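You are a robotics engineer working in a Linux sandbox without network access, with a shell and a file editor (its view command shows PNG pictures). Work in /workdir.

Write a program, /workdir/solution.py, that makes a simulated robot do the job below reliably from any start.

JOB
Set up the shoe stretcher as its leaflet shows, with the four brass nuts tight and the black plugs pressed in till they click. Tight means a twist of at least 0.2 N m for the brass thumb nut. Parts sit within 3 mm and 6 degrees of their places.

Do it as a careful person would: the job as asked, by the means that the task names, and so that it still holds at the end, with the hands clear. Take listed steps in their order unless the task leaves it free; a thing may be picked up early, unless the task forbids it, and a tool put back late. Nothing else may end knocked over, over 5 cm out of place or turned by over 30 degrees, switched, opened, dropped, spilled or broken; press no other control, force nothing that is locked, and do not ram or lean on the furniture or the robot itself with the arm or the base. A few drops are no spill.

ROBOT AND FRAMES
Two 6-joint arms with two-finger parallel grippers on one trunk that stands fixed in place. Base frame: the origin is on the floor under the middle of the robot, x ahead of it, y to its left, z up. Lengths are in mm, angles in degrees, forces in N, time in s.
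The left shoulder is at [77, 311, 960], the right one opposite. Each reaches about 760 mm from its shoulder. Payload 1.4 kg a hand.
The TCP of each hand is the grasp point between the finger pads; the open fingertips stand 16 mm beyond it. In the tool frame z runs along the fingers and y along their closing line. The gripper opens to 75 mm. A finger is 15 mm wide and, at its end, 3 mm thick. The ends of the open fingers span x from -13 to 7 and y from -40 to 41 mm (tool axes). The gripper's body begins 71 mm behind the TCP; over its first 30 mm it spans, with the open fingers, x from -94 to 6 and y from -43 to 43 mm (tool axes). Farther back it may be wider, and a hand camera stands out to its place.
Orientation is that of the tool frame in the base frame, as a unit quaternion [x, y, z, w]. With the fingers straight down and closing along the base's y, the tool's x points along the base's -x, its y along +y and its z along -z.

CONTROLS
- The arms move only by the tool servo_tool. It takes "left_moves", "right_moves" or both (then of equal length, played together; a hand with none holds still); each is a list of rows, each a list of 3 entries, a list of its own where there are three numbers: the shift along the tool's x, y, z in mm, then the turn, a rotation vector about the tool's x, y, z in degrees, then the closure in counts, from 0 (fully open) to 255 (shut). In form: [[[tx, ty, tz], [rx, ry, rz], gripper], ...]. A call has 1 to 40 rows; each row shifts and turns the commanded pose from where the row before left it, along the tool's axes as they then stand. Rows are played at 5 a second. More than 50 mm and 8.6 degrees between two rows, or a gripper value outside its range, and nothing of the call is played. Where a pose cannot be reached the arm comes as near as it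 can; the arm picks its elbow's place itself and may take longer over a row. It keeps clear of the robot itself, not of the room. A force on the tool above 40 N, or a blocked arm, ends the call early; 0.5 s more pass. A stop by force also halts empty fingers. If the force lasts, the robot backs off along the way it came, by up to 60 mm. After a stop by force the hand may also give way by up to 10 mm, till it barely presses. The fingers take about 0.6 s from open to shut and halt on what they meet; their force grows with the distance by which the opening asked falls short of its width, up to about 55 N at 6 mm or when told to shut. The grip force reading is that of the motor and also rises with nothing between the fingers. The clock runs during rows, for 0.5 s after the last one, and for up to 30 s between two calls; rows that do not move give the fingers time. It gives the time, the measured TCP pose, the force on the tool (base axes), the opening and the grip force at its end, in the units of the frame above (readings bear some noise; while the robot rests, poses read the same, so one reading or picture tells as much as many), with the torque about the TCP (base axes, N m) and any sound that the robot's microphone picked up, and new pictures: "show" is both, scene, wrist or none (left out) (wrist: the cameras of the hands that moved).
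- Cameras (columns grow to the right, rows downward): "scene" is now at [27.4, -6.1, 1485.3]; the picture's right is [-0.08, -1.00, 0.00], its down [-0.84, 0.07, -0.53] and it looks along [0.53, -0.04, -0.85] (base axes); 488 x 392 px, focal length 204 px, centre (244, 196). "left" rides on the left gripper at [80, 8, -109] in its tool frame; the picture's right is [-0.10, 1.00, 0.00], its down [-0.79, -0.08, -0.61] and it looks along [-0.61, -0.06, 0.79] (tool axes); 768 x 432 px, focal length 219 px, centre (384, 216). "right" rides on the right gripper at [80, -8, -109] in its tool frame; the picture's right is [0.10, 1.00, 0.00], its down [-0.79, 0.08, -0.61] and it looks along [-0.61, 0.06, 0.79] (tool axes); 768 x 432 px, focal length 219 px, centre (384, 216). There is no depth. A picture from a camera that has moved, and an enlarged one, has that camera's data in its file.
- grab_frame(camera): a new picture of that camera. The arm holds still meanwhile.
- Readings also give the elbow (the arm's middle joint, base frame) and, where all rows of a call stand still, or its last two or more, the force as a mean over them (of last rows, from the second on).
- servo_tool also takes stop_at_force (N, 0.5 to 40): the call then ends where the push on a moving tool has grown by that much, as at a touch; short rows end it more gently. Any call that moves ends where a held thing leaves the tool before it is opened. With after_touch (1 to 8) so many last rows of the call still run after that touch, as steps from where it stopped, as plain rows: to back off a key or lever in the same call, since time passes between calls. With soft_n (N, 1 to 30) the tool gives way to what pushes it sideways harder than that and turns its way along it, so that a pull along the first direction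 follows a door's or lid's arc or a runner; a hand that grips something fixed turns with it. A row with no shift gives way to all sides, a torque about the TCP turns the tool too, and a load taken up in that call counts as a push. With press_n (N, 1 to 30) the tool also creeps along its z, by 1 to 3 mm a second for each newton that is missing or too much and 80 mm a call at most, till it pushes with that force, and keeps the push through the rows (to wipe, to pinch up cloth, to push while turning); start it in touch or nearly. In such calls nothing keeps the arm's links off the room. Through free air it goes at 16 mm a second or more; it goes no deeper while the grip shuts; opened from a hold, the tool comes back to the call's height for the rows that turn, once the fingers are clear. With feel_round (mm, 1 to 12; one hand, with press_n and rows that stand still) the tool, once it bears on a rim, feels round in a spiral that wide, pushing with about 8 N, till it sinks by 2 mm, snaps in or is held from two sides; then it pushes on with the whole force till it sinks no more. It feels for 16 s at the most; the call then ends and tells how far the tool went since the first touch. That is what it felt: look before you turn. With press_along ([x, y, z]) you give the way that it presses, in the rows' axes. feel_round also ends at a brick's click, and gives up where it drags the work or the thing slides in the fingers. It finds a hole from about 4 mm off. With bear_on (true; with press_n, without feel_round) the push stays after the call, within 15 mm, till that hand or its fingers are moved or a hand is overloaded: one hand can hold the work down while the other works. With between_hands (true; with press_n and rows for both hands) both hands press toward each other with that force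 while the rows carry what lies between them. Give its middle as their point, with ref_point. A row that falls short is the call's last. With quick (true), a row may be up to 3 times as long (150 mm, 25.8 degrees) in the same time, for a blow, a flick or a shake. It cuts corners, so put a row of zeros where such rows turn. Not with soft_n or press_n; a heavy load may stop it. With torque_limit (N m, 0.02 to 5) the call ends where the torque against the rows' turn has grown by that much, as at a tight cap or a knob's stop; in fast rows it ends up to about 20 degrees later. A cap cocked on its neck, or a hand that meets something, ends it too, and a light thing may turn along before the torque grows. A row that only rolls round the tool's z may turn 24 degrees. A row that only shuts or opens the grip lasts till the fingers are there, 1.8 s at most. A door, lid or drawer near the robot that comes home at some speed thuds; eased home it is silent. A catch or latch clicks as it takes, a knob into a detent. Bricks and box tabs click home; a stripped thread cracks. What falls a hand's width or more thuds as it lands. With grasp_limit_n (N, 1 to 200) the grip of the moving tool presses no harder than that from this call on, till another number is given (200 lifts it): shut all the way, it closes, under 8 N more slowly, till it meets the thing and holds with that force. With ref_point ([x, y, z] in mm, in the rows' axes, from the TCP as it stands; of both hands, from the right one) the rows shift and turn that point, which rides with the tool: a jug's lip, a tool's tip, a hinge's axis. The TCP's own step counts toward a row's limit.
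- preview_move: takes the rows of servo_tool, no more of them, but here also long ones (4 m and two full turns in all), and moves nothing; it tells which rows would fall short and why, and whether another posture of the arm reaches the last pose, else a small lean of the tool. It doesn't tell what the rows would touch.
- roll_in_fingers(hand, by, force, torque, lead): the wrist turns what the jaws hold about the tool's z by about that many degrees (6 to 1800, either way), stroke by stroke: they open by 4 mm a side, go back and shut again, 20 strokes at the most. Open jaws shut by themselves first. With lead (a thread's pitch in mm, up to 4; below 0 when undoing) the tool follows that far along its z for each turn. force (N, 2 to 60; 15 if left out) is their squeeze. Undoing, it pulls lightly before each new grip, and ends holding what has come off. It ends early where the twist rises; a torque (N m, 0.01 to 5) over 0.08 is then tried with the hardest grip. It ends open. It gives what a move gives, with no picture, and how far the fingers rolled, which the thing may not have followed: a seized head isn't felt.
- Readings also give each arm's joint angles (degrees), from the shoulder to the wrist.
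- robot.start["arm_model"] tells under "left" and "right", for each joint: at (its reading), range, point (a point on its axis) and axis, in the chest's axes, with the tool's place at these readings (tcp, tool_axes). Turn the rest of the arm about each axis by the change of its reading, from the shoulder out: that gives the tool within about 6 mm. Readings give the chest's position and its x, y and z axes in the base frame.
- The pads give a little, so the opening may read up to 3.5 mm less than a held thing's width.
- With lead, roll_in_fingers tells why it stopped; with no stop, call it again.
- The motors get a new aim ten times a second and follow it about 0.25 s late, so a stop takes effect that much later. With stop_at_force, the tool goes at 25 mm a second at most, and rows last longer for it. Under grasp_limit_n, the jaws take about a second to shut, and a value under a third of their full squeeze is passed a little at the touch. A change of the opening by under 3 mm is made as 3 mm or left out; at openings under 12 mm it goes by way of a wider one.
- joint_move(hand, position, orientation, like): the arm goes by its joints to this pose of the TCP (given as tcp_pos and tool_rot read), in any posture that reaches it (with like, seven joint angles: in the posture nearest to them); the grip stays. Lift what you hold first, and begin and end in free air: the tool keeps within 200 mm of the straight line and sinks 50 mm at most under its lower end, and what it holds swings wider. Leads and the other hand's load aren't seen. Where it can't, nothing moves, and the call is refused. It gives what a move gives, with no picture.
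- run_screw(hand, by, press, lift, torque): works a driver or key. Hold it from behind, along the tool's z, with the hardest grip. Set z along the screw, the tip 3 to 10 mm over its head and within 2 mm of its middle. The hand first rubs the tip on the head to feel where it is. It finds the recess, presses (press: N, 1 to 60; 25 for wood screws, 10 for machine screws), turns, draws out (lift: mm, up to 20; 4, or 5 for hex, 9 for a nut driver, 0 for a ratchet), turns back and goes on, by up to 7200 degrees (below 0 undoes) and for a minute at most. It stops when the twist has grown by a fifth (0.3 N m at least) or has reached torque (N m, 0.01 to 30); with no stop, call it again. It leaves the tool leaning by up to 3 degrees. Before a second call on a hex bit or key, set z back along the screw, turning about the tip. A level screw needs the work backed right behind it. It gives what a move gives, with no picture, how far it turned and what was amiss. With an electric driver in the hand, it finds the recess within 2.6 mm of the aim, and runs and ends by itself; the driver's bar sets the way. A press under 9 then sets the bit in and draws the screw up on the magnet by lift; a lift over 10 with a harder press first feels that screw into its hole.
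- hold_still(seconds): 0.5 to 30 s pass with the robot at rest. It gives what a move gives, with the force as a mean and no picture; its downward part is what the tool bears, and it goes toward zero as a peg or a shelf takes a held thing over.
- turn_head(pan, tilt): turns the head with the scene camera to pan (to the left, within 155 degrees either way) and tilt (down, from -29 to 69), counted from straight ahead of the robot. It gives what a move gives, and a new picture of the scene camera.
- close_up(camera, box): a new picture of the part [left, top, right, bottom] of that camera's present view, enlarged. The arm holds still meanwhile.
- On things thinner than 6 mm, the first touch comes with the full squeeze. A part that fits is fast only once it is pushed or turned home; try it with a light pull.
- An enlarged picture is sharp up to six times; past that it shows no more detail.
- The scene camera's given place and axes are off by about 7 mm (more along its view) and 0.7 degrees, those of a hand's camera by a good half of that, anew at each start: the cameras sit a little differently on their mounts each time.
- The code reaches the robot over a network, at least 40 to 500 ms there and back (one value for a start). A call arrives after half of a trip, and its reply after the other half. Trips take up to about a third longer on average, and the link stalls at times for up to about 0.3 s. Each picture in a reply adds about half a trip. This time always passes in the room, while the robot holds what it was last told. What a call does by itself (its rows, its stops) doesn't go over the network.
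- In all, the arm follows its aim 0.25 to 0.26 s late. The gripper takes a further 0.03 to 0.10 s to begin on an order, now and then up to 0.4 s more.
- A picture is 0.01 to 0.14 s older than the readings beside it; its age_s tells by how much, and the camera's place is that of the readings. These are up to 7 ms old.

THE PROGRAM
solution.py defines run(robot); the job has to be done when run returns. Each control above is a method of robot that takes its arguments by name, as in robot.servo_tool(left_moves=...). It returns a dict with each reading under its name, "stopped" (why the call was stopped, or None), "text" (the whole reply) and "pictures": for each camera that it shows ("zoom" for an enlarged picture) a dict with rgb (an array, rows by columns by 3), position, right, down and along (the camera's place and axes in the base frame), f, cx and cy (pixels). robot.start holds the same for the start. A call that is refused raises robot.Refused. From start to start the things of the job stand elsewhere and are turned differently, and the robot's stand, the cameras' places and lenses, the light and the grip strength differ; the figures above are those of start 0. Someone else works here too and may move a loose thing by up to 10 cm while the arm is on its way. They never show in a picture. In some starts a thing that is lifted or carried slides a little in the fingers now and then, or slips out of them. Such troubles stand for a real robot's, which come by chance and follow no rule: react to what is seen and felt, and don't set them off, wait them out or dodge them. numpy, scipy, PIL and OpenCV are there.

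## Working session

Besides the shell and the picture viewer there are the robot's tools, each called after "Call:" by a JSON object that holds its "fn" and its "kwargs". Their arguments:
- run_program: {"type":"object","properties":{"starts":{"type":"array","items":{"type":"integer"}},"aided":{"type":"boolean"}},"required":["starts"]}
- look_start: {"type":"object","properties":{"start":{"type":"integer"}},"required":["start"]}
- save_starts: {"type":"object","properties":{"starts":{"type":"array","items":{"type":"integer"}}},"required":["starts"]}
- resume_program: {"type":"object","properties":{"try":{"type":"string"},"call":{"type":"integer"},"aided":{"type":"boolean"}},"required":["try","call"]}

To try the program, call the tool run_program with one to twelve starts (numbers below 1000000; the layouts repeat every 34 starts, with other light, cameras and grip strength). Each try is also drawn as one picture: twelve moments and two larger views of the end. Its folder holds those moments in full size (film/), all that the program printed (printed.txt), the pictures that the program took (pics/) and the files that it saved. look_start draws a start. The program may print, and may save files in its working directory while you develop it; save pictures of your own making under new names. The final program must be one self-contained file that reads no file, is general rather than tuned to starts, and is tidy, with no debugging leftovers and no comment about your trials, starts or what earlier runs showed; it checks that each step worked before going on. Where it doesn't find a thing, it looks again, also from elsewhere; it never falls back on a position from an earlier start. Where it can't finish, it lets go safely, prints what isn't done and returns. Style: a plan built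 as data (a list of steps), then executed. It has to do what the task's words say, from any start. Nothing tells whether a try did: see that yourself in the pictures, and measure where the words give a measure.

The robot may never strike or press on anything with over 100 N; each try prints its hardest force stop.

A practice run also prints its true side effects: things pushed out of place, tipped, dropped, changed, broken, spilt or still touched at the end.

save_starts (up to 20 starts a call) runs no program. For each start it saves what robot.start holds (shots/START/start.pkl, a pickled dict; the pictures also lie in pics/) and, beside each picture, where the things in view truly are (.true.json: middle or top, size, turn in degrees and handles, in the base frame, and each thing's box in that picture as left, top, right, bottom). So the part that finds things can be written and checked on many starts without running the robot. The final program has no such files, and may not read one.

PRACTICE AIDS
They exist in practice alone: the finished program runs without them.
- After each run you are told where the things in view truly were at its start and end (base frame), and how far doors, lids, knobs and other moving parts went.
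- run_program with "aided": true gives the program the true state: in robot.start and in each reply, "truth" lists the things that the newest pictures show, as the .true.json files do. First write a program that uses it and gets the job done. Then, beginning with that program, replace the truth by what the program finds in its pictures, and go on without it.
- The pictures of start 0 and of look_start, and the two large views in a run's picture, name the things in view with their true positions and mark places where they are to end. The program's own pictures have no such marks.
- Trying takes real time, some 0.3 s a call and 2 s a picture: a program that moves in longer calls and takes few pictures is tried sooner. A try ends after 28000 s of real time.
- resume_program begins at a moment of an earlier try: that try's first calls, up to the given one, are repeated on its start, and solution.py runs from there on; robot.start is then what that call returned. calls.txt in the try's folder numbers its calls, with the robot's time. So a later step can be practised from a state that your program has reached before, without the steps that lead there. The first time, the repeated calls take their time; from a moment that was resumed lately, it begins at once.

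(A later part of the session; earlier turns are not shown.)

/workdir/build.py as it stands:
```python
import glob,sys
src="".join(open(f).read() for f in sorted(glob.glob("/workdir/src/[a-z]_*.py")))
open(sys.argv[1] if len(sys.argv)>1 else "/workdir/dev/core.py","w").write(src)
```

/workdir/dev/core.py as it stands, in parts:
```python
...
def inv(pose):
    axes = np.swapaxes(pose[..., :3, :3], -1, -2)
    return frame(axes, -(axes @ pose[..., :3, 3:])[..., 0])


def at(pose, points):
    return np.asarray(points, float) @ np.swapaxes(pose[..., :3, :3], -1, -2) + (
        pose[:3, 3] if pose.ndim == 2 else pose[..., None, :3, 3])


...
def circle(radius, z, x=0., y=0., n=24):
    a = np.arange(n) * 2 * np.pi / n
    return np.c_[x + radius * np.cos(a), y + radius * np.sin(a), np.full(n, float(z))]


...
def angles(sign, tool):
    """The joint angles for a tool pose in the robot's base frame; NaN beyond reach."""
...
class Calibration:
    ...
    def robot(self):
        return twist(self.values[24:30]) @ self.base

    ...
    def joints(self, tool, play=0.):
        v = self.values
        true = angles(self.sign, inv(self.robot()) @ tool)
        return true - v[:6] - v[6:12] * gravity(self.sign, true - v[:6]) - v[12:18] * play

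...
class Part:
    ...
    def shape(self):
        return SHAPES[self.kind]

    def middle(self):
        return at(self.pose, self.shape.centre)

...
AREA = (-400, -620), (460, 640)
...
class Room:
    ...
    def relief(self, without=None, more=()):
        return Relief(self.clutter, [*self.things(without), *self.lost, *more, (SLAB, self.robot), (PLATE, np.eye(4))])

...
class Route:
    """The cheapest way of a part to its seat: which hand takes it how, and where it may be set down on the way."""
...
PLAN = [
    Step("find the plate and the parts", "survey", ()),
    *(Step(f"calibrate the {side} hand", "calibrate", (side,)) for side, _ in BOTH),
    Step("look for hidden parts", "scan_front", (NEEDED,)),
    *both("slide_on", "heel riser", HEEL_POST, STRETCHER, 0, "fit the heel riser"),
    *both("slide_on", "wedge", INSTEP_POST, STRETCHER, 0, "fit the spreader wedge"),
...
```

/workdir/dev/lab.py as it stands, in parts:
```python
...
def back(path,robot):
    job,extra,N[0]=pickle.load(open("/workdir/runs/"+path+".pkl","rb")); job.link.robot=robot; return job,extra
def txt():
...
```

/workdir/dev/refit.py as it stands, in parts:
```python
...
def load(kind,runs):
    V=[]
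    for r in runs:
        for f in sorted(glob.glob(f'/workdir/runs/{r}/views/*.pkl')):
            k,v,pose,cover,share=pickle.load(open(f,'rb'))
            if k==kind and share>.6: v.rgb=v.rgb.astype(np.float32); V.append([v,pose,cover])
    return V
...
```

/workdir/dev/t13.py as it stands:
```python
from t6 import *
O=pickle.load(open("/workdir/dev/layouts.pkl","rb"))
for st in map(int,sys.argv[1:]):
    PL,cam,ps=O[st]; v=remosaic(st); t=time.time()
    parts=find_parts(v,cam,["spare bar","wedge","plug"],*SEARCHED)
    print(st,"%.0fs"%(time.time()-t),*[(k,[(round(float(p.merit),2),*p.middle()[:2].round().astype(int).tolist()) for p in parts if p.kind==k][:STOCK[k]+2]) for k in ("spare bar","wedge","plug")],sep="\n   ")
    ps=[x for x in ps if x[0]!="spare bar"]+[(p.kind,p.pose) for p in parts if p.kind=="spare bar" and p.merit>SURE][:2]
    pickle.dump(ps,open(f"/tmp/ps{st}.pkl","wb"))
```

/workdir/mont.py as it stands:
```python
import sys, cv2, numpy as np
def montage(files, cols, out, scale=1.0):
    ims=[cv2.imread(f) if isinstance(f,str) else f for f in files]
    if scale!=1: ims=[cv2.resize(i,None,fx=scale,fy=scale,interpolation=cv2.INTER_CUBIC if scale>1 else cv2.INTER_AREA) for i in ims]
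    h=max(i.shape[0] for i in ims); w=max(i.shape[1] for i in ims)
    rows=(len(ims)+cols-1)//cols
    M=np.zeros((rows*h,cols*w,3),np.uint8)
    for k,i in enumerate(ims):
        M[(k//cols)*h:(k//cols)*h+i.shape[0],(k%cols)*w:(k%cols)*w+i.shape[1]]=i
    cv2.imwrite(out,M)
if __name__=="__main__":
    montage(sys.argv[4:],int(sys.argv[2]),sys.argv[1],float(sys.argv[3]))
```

```bash
cd /workdir; sed -i 's/spare bar/plug stand/g' src/*.py dev/t13.py; python3 - <<'E'
import pickle
O=pickle.load(open("dev/layouts.pkl","rb"))
for st in O: O[st]=(*O[st][:2],[(k.replace("spare bar","plug stand"),p) for k,p in O[st][2]])
pickle.dump(O,open("dev/layouts.pkl","wb"))
E
echo ---1; grep -n "STEP 6" -A60 runs/051_start1/notes.txt | cut -c1-170 | cut -d: -f2- | cut -d- -f2- | head -50; echo ---3; grep "STEP 4" -A22 runs/051_start3/notes.txt | cut -c1-170; echo ---15;  grep "STEP 7" -A16 runs/051_start15/notes.txt | cut -c1-170
```

```text
---1
123 STEP 6 fit the spreader wedge (left stretcher) True clock 242 cpu 1
123 CHECKPOINT s6
123 TROUBLE fit the spreader wedge (right stretcher) no way to grip the wedge was found
134 TROUBLE fit the spreader wedge (right stretcher) no way to grip the wedge was found
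144 TROUBLE fit the spreader wedge (right stretcher) no way to grip the wedge was found
167 TROUBLE fit the spreader wedge (right stretcher) no way to grip the wedge was found
191 route wedge right 2.47 None True
195 loose wedge 0.17 1.14 0.00 [ 3.4 -0.1  2.4]
197 loose wedge 0.06 0.41 0.00 [ 4.8 -4.6 12.7]
197 TROUBLE fit the spreader wedge (right stretcher) the wedge is not where it was
221 route wedge right 2.05 None True
225 loose wedge 0.00 0.00 0.00 [-0.   0.3  0.1]
227 loose wedge 0.17 1.07 0.00 [ 7.   1.6 -9.7]
227 TROUBLE fit the spreader wedge (right stretcher) the wedge is not where it was
251 TROUBLE fit the spreader wedge (right stretcher) no wedge was found
275 route wedge right 3.99 None True
279 loose wedge 0.27 1.89 0.00 [  0.6  -2.3 -22.5]
281 loose wedge 0.08 0.53 0.00 [-3.4  0.5  1.9]
281 TROUBLE fit the spreader wedge (right stretcher) the wedge is not where it was
305 route wedge right 9.92 None False
309 loose wedge 0.00 0.00 0.00 [ 0. -0.  0.]
311 loose wedge 0.07 0.32 0.00 [ 1.4 -0.2 -2.7]
311 TROUBLE fit the spreader wedge (right stretcher) the wedge is not where it was
335 TROUBLE fit the spreader wedge (right stretcher) no wedge was found
335 STEP 7 fit the spreader wedge (right stretcher) False clock 655 cpu 28
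---3
87 STEP 4 fit the heel riser (left stretcher) True clock 223 cpu 1
87 CHECKPOINT s4
87 route heel riser left 11.22 None True
90    + {'left hand out of reach, approached as far as the arm can': "row 27 (row 27: the arm would meet the robot's body; short by 19.0 mm and 1.0 degrees)"}
92 travel missed [  6.5   0.3 -16.4  -0.    0.1  -0.1]
94    + {'left hand out of reach, approached as far as the arm can': "row 11 (row 11: the arm would meet the robot's body; short by 11.0 mm and 0.0 degrees)"}
96 travel missed [ 11.1   0.3 -28.7  -0.    0.1  -0.1]
98    + {'left hand out of reach, approached as far as the arm can': "row 11 (row 11: the arm would meet the robot's body; short by 13.0 mm and 0.0 degrees)"}
100 travel missed [  9.8   0.3 -30.    0.1   0.3   0. ]
101 TROUBLE fit the heel riser (right stretcher) the arm did not get to its place
101 route heel riser left 11.22 None True
103    + {'left hand out of reach, approached as far as the arm can': "row 11 (row 11: the arm would meet the robot's body; short by 9.0 mm and 0.0 degrees)"}
105 travel missed [  9.2   0.2 -26.2   0.1   0.3  -0.1]
107    + {'left hand out of reach, approached as far as the arm can': "row 11 (row 11: the arm would meet the robot's body; short by 11.0 mm and 0.0 degrees)"}
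109 travel missed [ 10.    0.2 -29.4  -0.1   0.3   0.1]
111    + {'left hand out of reach, approached as far as the arm can': "row 11 (row 11: the arm would meet the robot's body; short by 11.0 mm and 0.0 degrees)"}
113 travel missed [ 10.5  -0.2 -29.1  -0.1   0.    0.1]
114 TROUBLE fit the heel riser (right stretcher) the arm did not get to its place
114 route heel riser left 11.22 None True
116    + {'left hand out of reach, approached as far as the arm can': "row 11 (row 11: the arm would meet the robot's body; short by 11.0 mm and 0.0 degrees)"}
118 travel missed [ 10.3  -0.1 -28.2  -0.1   0.    0. ]
120    + {'left hand out of reach, approached as far as the arm can': "row 11 (row 11: the arm would meet the robot's body; short by 7.0 mm and 0.0 degrees)"}
122 travel missed [  8.9   0.  -25.9  -0.1   0.    0.3]
---15
152 STEP 7 fit the spreader wedge (right stretcher) True clock 331 cpu 1
152 CHECKPOINT s7
152 route left inner toe right 4.16 None True
155 loose left inner toe 1.15 2.92 0.00 [-0.9 -1.6  0.2]
155 route left inner toe left 6.11 None True
159 loose left inner toe 0.95 2.79 0.00 [0.6 3.2 0.3]
159 route left inner toe right 3.66 None True
163 loose left inner toe 1.15 3.19 0.00 [ 1.3 -5.6 -0.9]
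163 route left inner toe left 7.72 None False
167 loose left inner toe 1.13 4.17 0.00 [0.  6.2 0.5]
167 route left inner toe right 3.66 None True
171 loose left inner toe 1.15 3.10 0.00 [-0.4 -6.1 -0.2]
171 TROUBLE fit the inner toe half (left stretcher) no hand settled on the left inner toe
171 route left inner toe left 7.72 None False
175 loose left inner toe 1.13 4.11 0.00 [0.7 6.7 0.3]
175 route left inner toe right 3.46 None True
179 loose left inner toe 1.15 3.23 0.00 [-0.2 -6.7 -0.7]
```

```bash
cd /workdir; for s in 7 12 13; do echo ---$s; grep "STEP 17" -A400 runs/051_start$s/notes.txt | grep -v "sink\|CHECKP" | cut -c1-150 | head -42; done; ls runs/051_start7/film runs/051_start7/pics | tail -5
```

```text
---7
411 STEP 17 press the outer plug till it clicks (left stretcher) True clock 808 cpu 0
411 route plug left 10.65 None False
414 loose plug 1.00 5.41 0.00 [-3.1 -0.9  1.5]
414 route plug left 11.05 None False
419 touched 16.80
420 gripped 16.00 19.54
422 held plug 0.93 0.00 [ 0.5 -0.3 -0.3  0.4 -0.5 -0.8]
422 fit cost inf
422 set down 0.83 5.42 [  32. -208.  100.]
423    ! servo_tool stopped in row 11 (left hand): the held thing left the tool; the commanded pose is now the measured one
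423    + {'heard': 'thud'}
425 TROUBLE stand a plug in the outer toe half (right stretcher) stopped in row 11 (left hand): the held thing left the tool; the commanded pose is no
453 route plug left 7.85 None False
456 loose plug 0.43 2.29 0.00 [-0.5  0.  21. ]
458 loose plug 0.35 2.05 30.00 [ -2.3  -3.  143.1]
458 TROUBLE stand a plug in the outer toe half (right stretcher) the plug is not where it was
484 route plug left 7.30 None False
487 loose plug 0.46 2.33 0.00 [-0.5 -0.3 -1.5]
489 loose plug 0.36 2.08 30.00 [ -0.4  -2.7 -27.7]
489 TROUBLE stand a plug in the outer toe half (right stretcher) the plug is not where it was
515 TROUBLE stand a plug in the outer toe half (right stretcher) no way to grip the plug was found
541 TROUBLE stand a plug in the outer toe half (right stretcher) no plug was found
567 TROUBLE stand a plug in the outer toe half (right stretcher) no plug was found
593 TROUBLE stand a plug in the outer toe half (right stretcher) no plug was found
619 TROUBLE stand a plug in the outer toe half (right stretcher) no plug was found
645 TROUBLE stand a plug in the outer toe half (right stretcher) no way to grip the plug was found
671 TROUBLE stand a plug in the outer toe half (right stretcher) no plug was found
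671 STEP 18 stand a plug in the outer toe half (right stretcher) False clock 1247 cpu 24
---12
527 STEP 17 press the outer plug till it clicks (left stretcher) True clock 1004 cpu 0
527 route plug right 8.59 None True
531 loose plug 0.98 4.72 0.00 [ 0.5 -1.8 -0.7]
531 route plug right 9.05 None True
537 touched 17.10
538 gripped 16.50 18.00
540 held plug 1.00 0.00 [-1.9 -0.5  0.   0.6 -0.6  0.3]
540 fit cost 5.09
542 plate 0.93 0.45 583.60 [ 0.9 -0.5 -0.   0.1  0.1  0.1]
543 held plug 0.97 0.00 [-0.4  0.1  0.5  0.   0.1  0.1]
545 peck [-0.1 -1.6 -3.8] [0. 0.] [0. 0. 0.] [-0.  -0.1 -0.2] [ 0.1 -0.9  2.4]
546 in [ 0.5  2.9  4.8  0.9  0.3 -0.1] [-5.7 -1.2  2.4]
549 fitted plug 0.12 0.00 7.03 [-0.1  0.1  1.9 -0.  -0.  -0. ]
549 fitted plug 0.14 0.00 8.22 [-0.1  0.2  9.6 -0.1  0.  -0. ]
549 fitted plug 0.18 0.00 10.56 [ 0.1  0.3 17.3 -0.1  0.  -0. ]
549 fitted plug 0.16 0.00 9.37 [ 0.2  0.1 26.3  0.   0.1 -0. ]
549 fitted plug 0.12 0.00 7.02 [ 0.1 -0.  34.5  0.   0.   0. ]
549 fitted plug 0.06 0.00 3.51 [ 0.1 -0.  46.7  0.   0.   0. ]
552 fitted plug 0.12 0.00 7.00 [-0.2 -0.1 -0.7  0.1 -0.1 -0. ]
552 fitted plug 0.12 0.00 6.90 [ 0.1  0.1 10.  -0.   0.   0. ]
552 fitted plug 0.46 0.00 27.33 [-0.3  0.4 17.1 -0.1 -0.1  0. ]
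552 fitted plug 0.35 0.00 20.96 [-0.6 -0.3 20.2  0.1 -0.2 -0. ]
552 fitted plug 0.08 0.00 4.62 [-0.1  0.  34.8  0.  -0.  -0. ]
552 fitted plug 0.08 0.00 4.67 [ 0.3  0.4 50.8 -0.   0.   0. ]
552 TROUBLE stand a plug in the outer toe half (right stretcher) the plug is not on its seat
573 route plug left 7.05 None False
576 loose plug 0.44 2.36 30.00 [   1.9    1.9 -204. ]
579 loose plug 0.35 2.02 30.00 [1.  1.5 7.1]
579 TROUBLE stand a plug in the outer toe half (right stretcher) the plug is not where it was
599 route plug left 6.95 None False
602 loose plug 0.44 2.35 30.00 [   2.2    1.3 -203.6]
604 loose plug 0.35 2.02 30.00 [1.6 0.9 5.9]
604 TROUBLE stand a plug in the outer toe half (right stretcher) the plug is not where it was
624 route plug right 2.10 None True
628 loose plug 0.00 0.00 0.00 [0. 0. 0.]
630 loose plug 0.00 0.00 0.00 [-0.2  0.3 -0.1]
630 TROUBLE stand a plug in the outer toe half (right stretcher) the plug is not where it was
650 route plug right 5.37 None False
654 loose plug 0.06 0.33 0.00 [-1.1 -4.1  0.6]
656 loose plug 0.00 0.00 0.00 [0. 0. 0.]
656 TROUBLE stand a plug in the outer toe half (right stretcher) the plug is not where it was
676 route plug right 4.10 None True
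---13
457 STEP 17 press the outer plug till it clicks (left stretcher) True clock 972 cpu 0
457 route plug right 15.00 [-100.    0.    0.] None
460 travel missed [-6.5 10.3  0.3 -1.  -0.3  0.2]
463 loose plug 0.96 5.19 0.00 [-2.  -3.8 24.8]
463 route plug right 13.54 [-45.   0.   0.] None
471 drag from [ 0.4 -0.3 -0.6] [-12.7  -0.4   4.8]
472 dragged None [-52.8  -1.7 -15.4] [ 9.8  0.1 -2.5]
473 route plug right 3.41 None True
476 loose plug 0.00 0.00 0.00 [0. 0. 0.]
478 loose plug 0.00 0.00 0.00 [ 0.  0. -0.]
478 TROUBLE stand a plug in the outer toe half (right stretcher) the plug is not where it was
490 route plug right 14.67 [-70.   0.   0.] None
493 loose plug 0.98 6.14 30.00 [ 1.  -4.4 -3.2]
493 route plug right 15.77 [-70.   0.   0.] None
499 drag from [-1.2 -0.6 -2.2] [-12.4  -0.6   5.4]
500 dragged None [-78.9  -8.2 -15.1] [ 8.9 -0.4 -3. ]
501 route plug right 6.46 None False
504 loose plug 0.00 0.00 30.00 [ 0. -0.  0.]
506 loose plug 0.00 0.00 30.00 [0. 0. 0.]
506 TROUBLE stand a plug in the outer toe half (right stretcher) the plug is not where it was
517 route plug right 17.60 [-100.    0.    0.] None
520 loose plug 0.98 5.11 0.00 [-0.6 -2.9 -0.3]
520 route plug right 17.76 [-100.    0.    0.] None
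526 drag from [ 0.4 -0.  -1.8] [-14.3  -0.8   4.8]
527 dragged None [-108.    -7.1  -15.2] [ 8.2 -0.5 -3.1]
528 route plug right 3.41 None True
531 loose plug 0.00 0.00 0.00 [-0.  0.  0.]
533 loose plug 0.00 0.00 0.00 [0. 0. 0.]
533 TROUBLE stand a plug in the outer toe half (right stretcher) the plug is not where it was
544 route plug right 13.11 [-43.5 -11.6   0. ] None
547 loose plug 1.00 5.72 0.00 [ -0.8  -3.7 192. ]
547 route plug right 13.26 [-43.5 -11.6   0. ] None
555 drag from [ 1.1 -0.7  0.8] [-12.9  -0.6   4.6]
556 dragged None [-51.7 -20.7 -14.9] [10.4 -0.1 -2.5]
557 route plug right 7.31 None False
560 loose plug 0.00 0.00 0.00 [0. 0. 0.]
562 loose plug 0.00 0.00 0.00 [0. 0. 0.]
562 TROUBLE stand a plug in the outer toe half (right stretcher) the plug is not where it was
573 route plug right 12.63 None False
576 loose plug 0.92 5.13 0.00 [ -0.4  -4.8 134.3]
576 route plug right 12.55 None False
585 touched 18.30
716_zoom.png
718_zoom.json
718_zoom.png
721_zoom.json
721_zoom.png
```

```bash
cd /workdir; ls runs/051_start7/pics | grep -v json | tr '\n' ' ' | cut -c1-2500 | tail -c 1300; echo; ls runs/051_start12/ov | tr '\n' ' ' | tail -c 400; python3 mont.py v/m.png 3 0.8 runs/051_start12/ov/0543.jpg runs/051_start12/ov/0549.jpg runs/051_start12/ov/0552.jpg runs/051_start13/ov/0463.jpg runs/051_start13/ov/0476.jpg runs/051_start13/ov/0493.jpg
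```

```text
394_zoom.png 407_zoom.png 409_right.png 410_zoom.png 424_zoom.png 433_zoom.png 435_left.png 436_zoom.png 443_zoom.png 446_left.png 447_zoom.png 461_zoom.png 470_zoom.png 477_scene.png 478_scene.png 479_zoom.png 480_zoom.png 481_zoom.png 482_zoom.png 483_zoom.png 484_zoom.png 485_zoom.png 486_zoom.png 487_zoom.png 488_zoom.png 489_zoom.png 490_zoom.png 492_zoom.png 494_zoom.png 496_zoom.png 498_zoom.png 501_zoom.png 504_zoom.png 507_zoom.png 509_scene.png 510_scene.png 511_zoom.png 512_zoom.png 513_zoom.png 514_zoom.png 515_zoom.png 516_zoom.png 517_zoom.png 518_zoom.png 519_zoom.png 520_zoom.png 521_zoom.png 522_zoom.png 524_zoom.png 526_zoom.png 528_zoom.png 530_zoom.png 533_zoom.png 536_zoom.png 539_zoom.png 541_scene.png 542_scene.png 543_zoom.png 544_zoom.png 545_zoom.png 546_zoom.png 547_zoom.png 548_zoom.png 549_zoom.png 550_zoom.png 551_zoom.png 552_zoom.png 553_zoom.png 554_zoom.png 556_zoom.png 558_zoom.png 560_zoom.png 562_zoom.png 565_zoom.png 567_scene.png 568_scene.png 569_zoom.png 570_zoom.png 571_zoom.png 572_zoom.png 573_zoom.png 574_zoom.png 575_zoom.png 576_zoom.png 577_zoom.png 578_zoom.png 579_zoom.png 580_zoom.png 582_zoom.png 584_zoom.png 586_zoom.png 588_zoom.png 591_zoom.png 593_scene.png 594_scene.png 595_zoom.png 596_zoom.png 597_zoom.png 598_zoom.png 5

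jpg 0477.jpg 0479.jpg 0486.jpg 0494.jpg 0503.jpg 0505.jpg 0506.jpg 0514.jpg 0516.jpg 0517.jpg 0531.jpg 0540.jpg 0542.jpg 0543.jpg 0549.jpg 0552.jpg 0564.jpg 0566.jpg 0576.jpg 0579.jpg 0590.jpg 0592.jpg 0602.jpg 0604.jpg 0615.jpg 0617.jpg 0628.jpg 0630.jpg 0641.jpg 0643.jpg 0654.jpg 0656.jpg 0667.jpg 0669.jpg 0680.jpg 0682.jpg 0693.jpg 0695.jpg 0713.jpg 0715.jpg 0733.jpg 0735.jpg 0753.jpg 0755.jpg 
```

View /workdir/v/m.png

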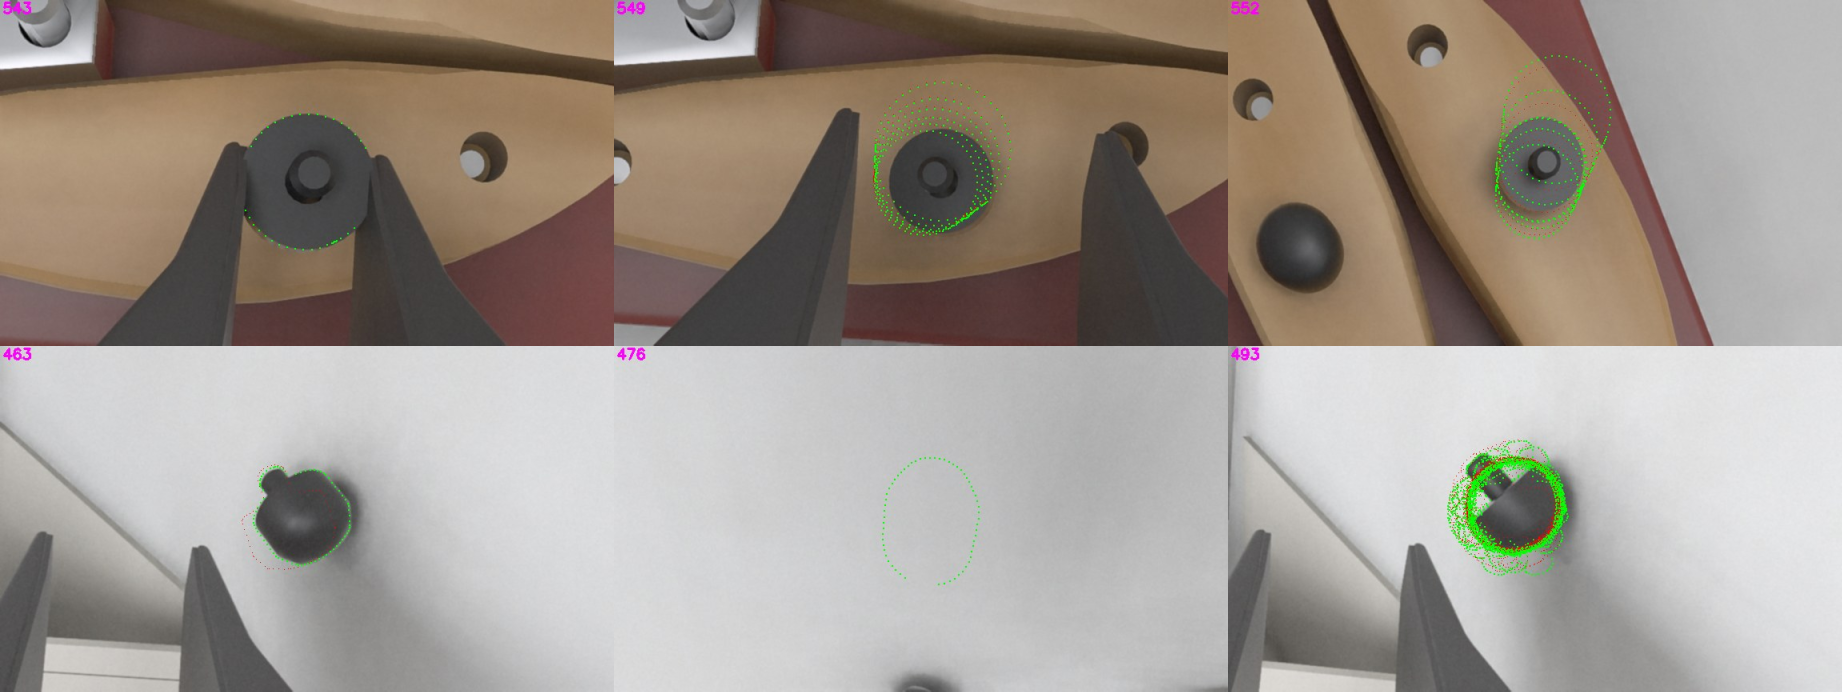

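```bash
cd /workdir; cat > dev/ck.py <<'E'
from lab import *
import lab,sys
K.note=print
def load(p):
    J,i,n=pickle.load(open("/workdir/runs/"+p+".pkl","rb"))
    for q in J.room.parts: q.kind=q.kind.replace("spare bar","plug stand")
    return J
def near(J,x,y): return min(J.room.parts,key=lambda p:np.linalg.norm(at(inv(J.room.robot),p.middle())[:2]-(x,y)))
def relmap(J,p,f="/workdir/v/m.png",r=220):
    room=J.room; rel=room.relief()
    H=np.clip((rel.heights/10+17)*4,0,255).astype(np.uint8); im=cv2.applyColorMap(H,cv2.COLORMAP_TURBO)
    T=cv2.resize(np.uint8(room.table),None,fx=2,fy=2,interpolation=0); im[(T==0)&(H==0)]=128
    c=(p.middle()[:2]-AREA[0]).astype(int); im=cv2.copyMakeBorder(im,r,r,r,r,0)[c[0]:c[0]+2*r,c[1]:c[1]+2*r].copy(); cv2.circle(im,(r,r),30,(255,255,255))
    return im[::-1,::-1]
E
python3 build.py; cd dev; python3 - <<'E'
from ck import *
J=load("051_start1/ck/s6"); p=near(J,761,-217); a=relmap(J,p)
for arm in J.arms: print(arm.name,arm.calibration.values[:6],arm.calibration.values[24:30], at(inv(arm.calibration.robot()),p.middle()))
J=load("051_start6/ck/s17"); p=near(J,264,108); b=relmap(J,p)
J=load("051_start3/ck/s4"); p=near(J,201,176); c=relmap(J,p)
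r=Route(J.room,J.room.relief(p),p,PLAN[5].arguments[1]); print(r.arm.calibration.joints(r.tool), inv(J.room.robot)@r.tool, r.gap)
L=pickle.load(open("/workdir/runs/051_start3/log.pkl","rb"))
for l in L[88:96]: print(l["n"],l["call"],l["q"]["left"],l.get("left_tcp_pos"),angles(-1,l["cmd"]["left"]))
cv2.imwrite("/workdir/v/m.png",np.hstack([a,b,c]))
E
cd ..; ls runs/051_start7/film; python3 mont.py v/m2.png 4 1 runs/051_start7/pics/48[0-7]_zoom.png
```

```text
left [ 0.9  0.1 -0.3 -2.4  0.2 -2. ] [-9.  -9.4  5.5  0.4 -0.6  0.6] [ 763.  -227.8  746.6]
right [-0.3 -0.2 -1.2 -5.  -1.5 -0.5] [-29.1 -21.1   1.1  -0.5  -0.7  -0.2] [ 786.7 -212.3  746.9]
[ 48.4  35.1 122.2  40.5  92.   -8.2] [[ -0.5   0.8  -0.2 211. ]
 [  0.8   0.6   0.3 167.7]
 [  0.3   0.   -0.9 759.2]
 [  0.    0.    0.    1. ]] 69.0
89 servo_tool [-59.9  -9.3 104.5  75.1  89.9   0.2] [172.4, 493.5, 1013.8] [-59.9  -9.4 104.5  75.1  90.    0.3]
90 servo_tool [ 48.3  25.5 120.1  52.5  92.2  -8.3] [206.3, 155.0, 815.4] [ 48.6  29.4 121.7  47.5  93.   -7.5]
91 joint_move [ 48.1  25.4 120.1  52.4  92.1  -8.3] [207.1, 154.9, 815.3] [ 48.3  25.6 120.   52.6  92.2  -8.3]
92 joint_move [ 48.2  25.4 120.1  52.4  92.1  -8.3] [206.8, 154.6, 815.3] [ 48.3  25.6 120.   52.6  92.2  -8.3]
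93 joint_move [ 48.2  25.4 120.1  52.4  92.1  -8.3] [206.9, 154.8, 815.3] [ 48.2  25.4 120.1  52.3  92.1  -8.3]
94 servo_tool [ 48.3  23.5 119.4  55.2  92.1  -8.3] [205.7, 155.4, 828.5] [ 48.6  29.4 121.7  47.5  92.   -8.3]
95 joint_move [ 48.2  23.4 119.4  55.1  92.1  -8.3] [206.5, 155.0, 828.4] [ 48.3  23.4 119.4  55.2  92.1  -8.2]
96 joint_move [ 48.2  23.4 119.4  55.1  92.1  -8.3] [206.6, 155.2, 828.4] [ 48.3  23.4 119.4  55.2  92.1  -8.2]
00_0s.png
01_58s.png
02_129s.png
03_211s.png
04_340s.png
05_530s.png
06_818s.png
07_908s.png
08_970s.png
09_1052s.png
10_1172s.png
11_1253s.png
```

View /workdir/v/m.png

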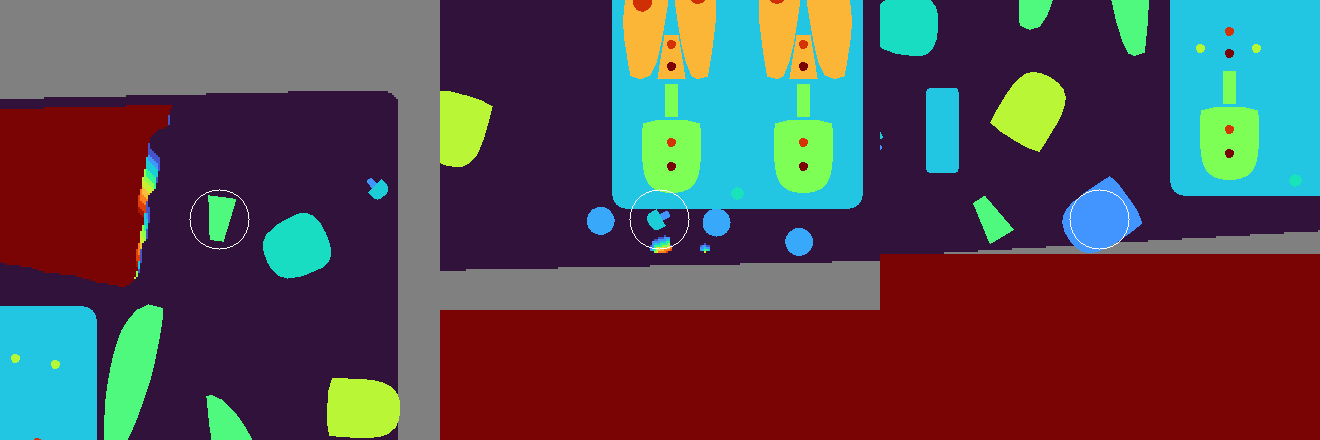

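View /workdir/v/m2.png

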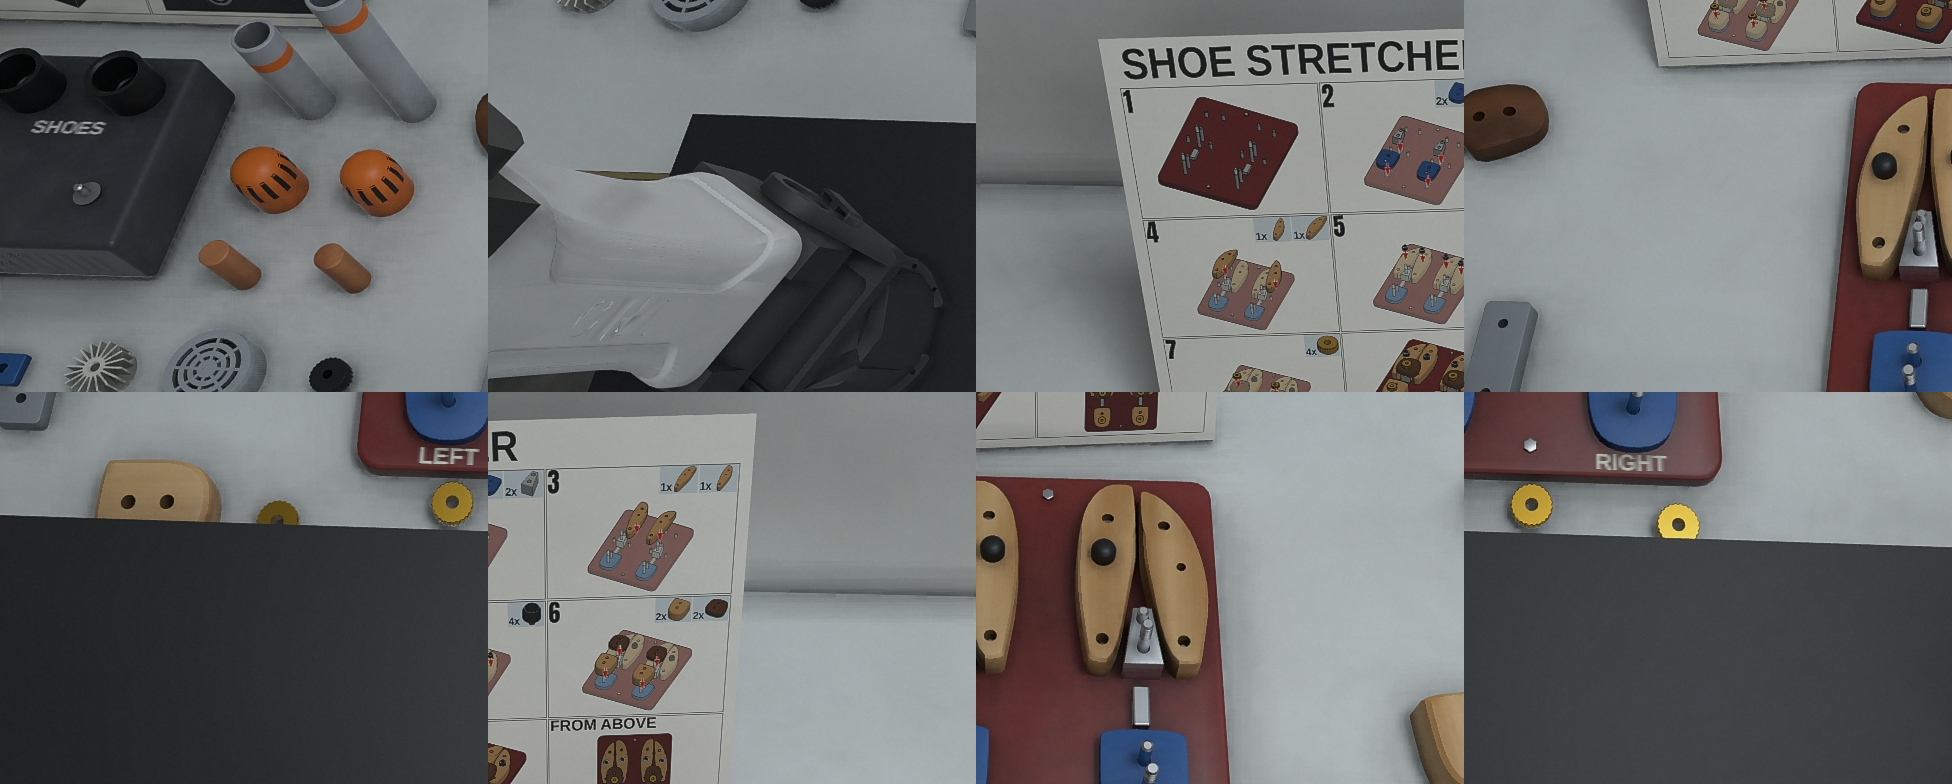

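```bash
cd /workdir; python3 mont.py v/m2.png 4 0.8 runs/051_start7/pics/{488,489,490,492,494,496,498,501}_zoom.png; cd dev; python3 - <<'E'
from ck import *
L=pickle.load(open("/workdir/runs/051_start7/log.pkl","rb"))
for l in L[417:426]: print(l["n"],l["call"],l.get("clock"),l.get("left_tcp_pos"),l.get("left_finger_gap"),len(l["kw"].get("left_moves",[])))
J=load("051_start6/ck/s17"); P=J.room.plan
im=np.uint8(np.clip(P.rgb[...,::-1],0,255))[::-1,::-1][280:400,180:460]
cv2.imwrite("/workdir/v/m.png",cv2.resize(im,None,fx=4,fy=4))
E
```

```text
418 servo_tool 824.1 [602.9, 345.4, 761.0] 34.0 6
419 servo_tool 828.0 [603.8, 345.4, 760.9] 16.8 10
420 servo_tool 829.8 [603.9, 345.4, 760.8] 16.0 6
421 servo_tool 831.8 [603.6, 345.9, 785.7] 16.0 7
422 close_up None None None 0
423 servo_tool 835.4 [625.7, 314.2, 1044.2] 0.0 40
424 joint_move 836.2 [625.7, 314.5, 1044.1] 0.0 0
425 joint_move 837.0 [625.7, 314.5, 1044.1] 0.0 0
426 servo_tool 838.6 [625.7, 314.6, 1044.1] 12.1 4
```

View /workdir/v/m2.png

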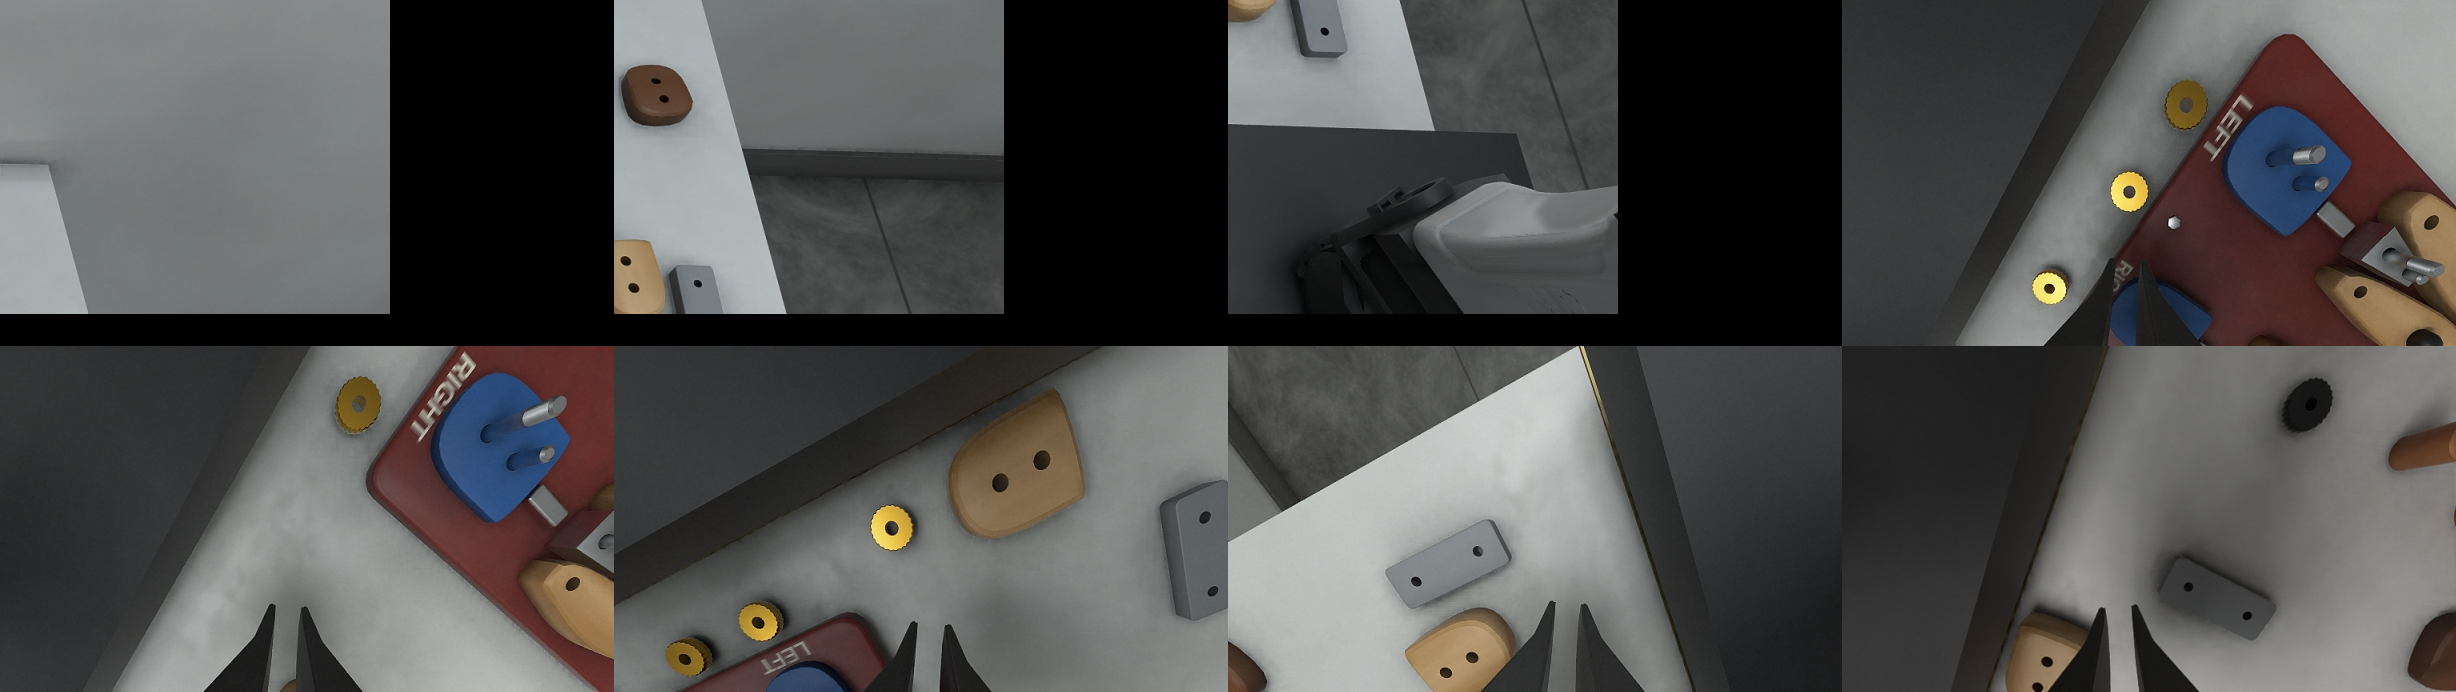

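View /workdir/v/m.png

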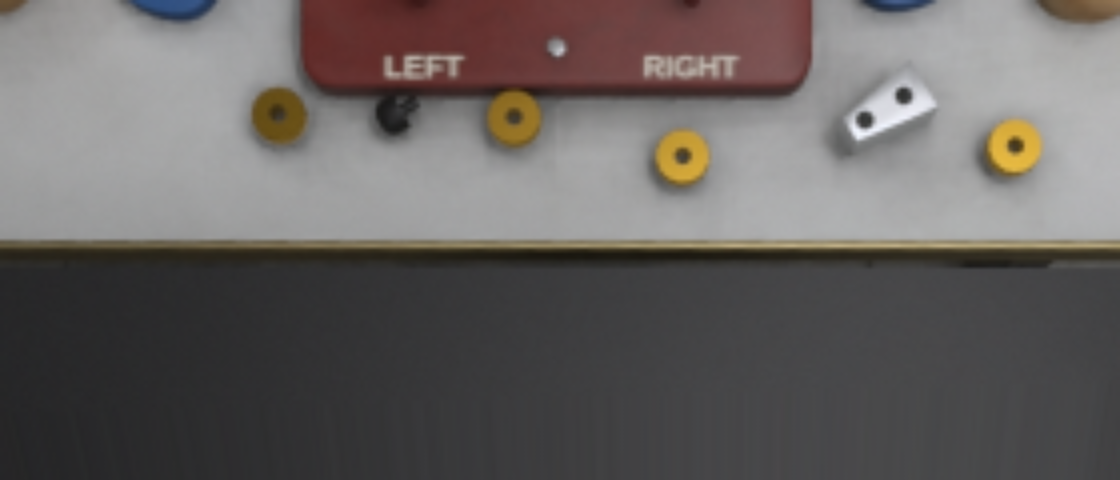

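```bash
cd /workdir; python3 - <<'E'
import cv2
im=cv2.imread("runs/051_start7/film.png"); print(im.shape)
h=im.shape[0]; cv2.imwrite("v/m.png",im[int(h*.52):])
E
python3 mont.py v/m2.png 2 1 runs/051_start7/pics/{478_scene,479_zoom}.png; ls runs/051_start7/pics | grep -v json | sed -n '/47[0-9]/p'
```

```text
(1000, 1280, 3)
470_zoom.png
477_scene.png
478_scene.png
479_zoom.png
```

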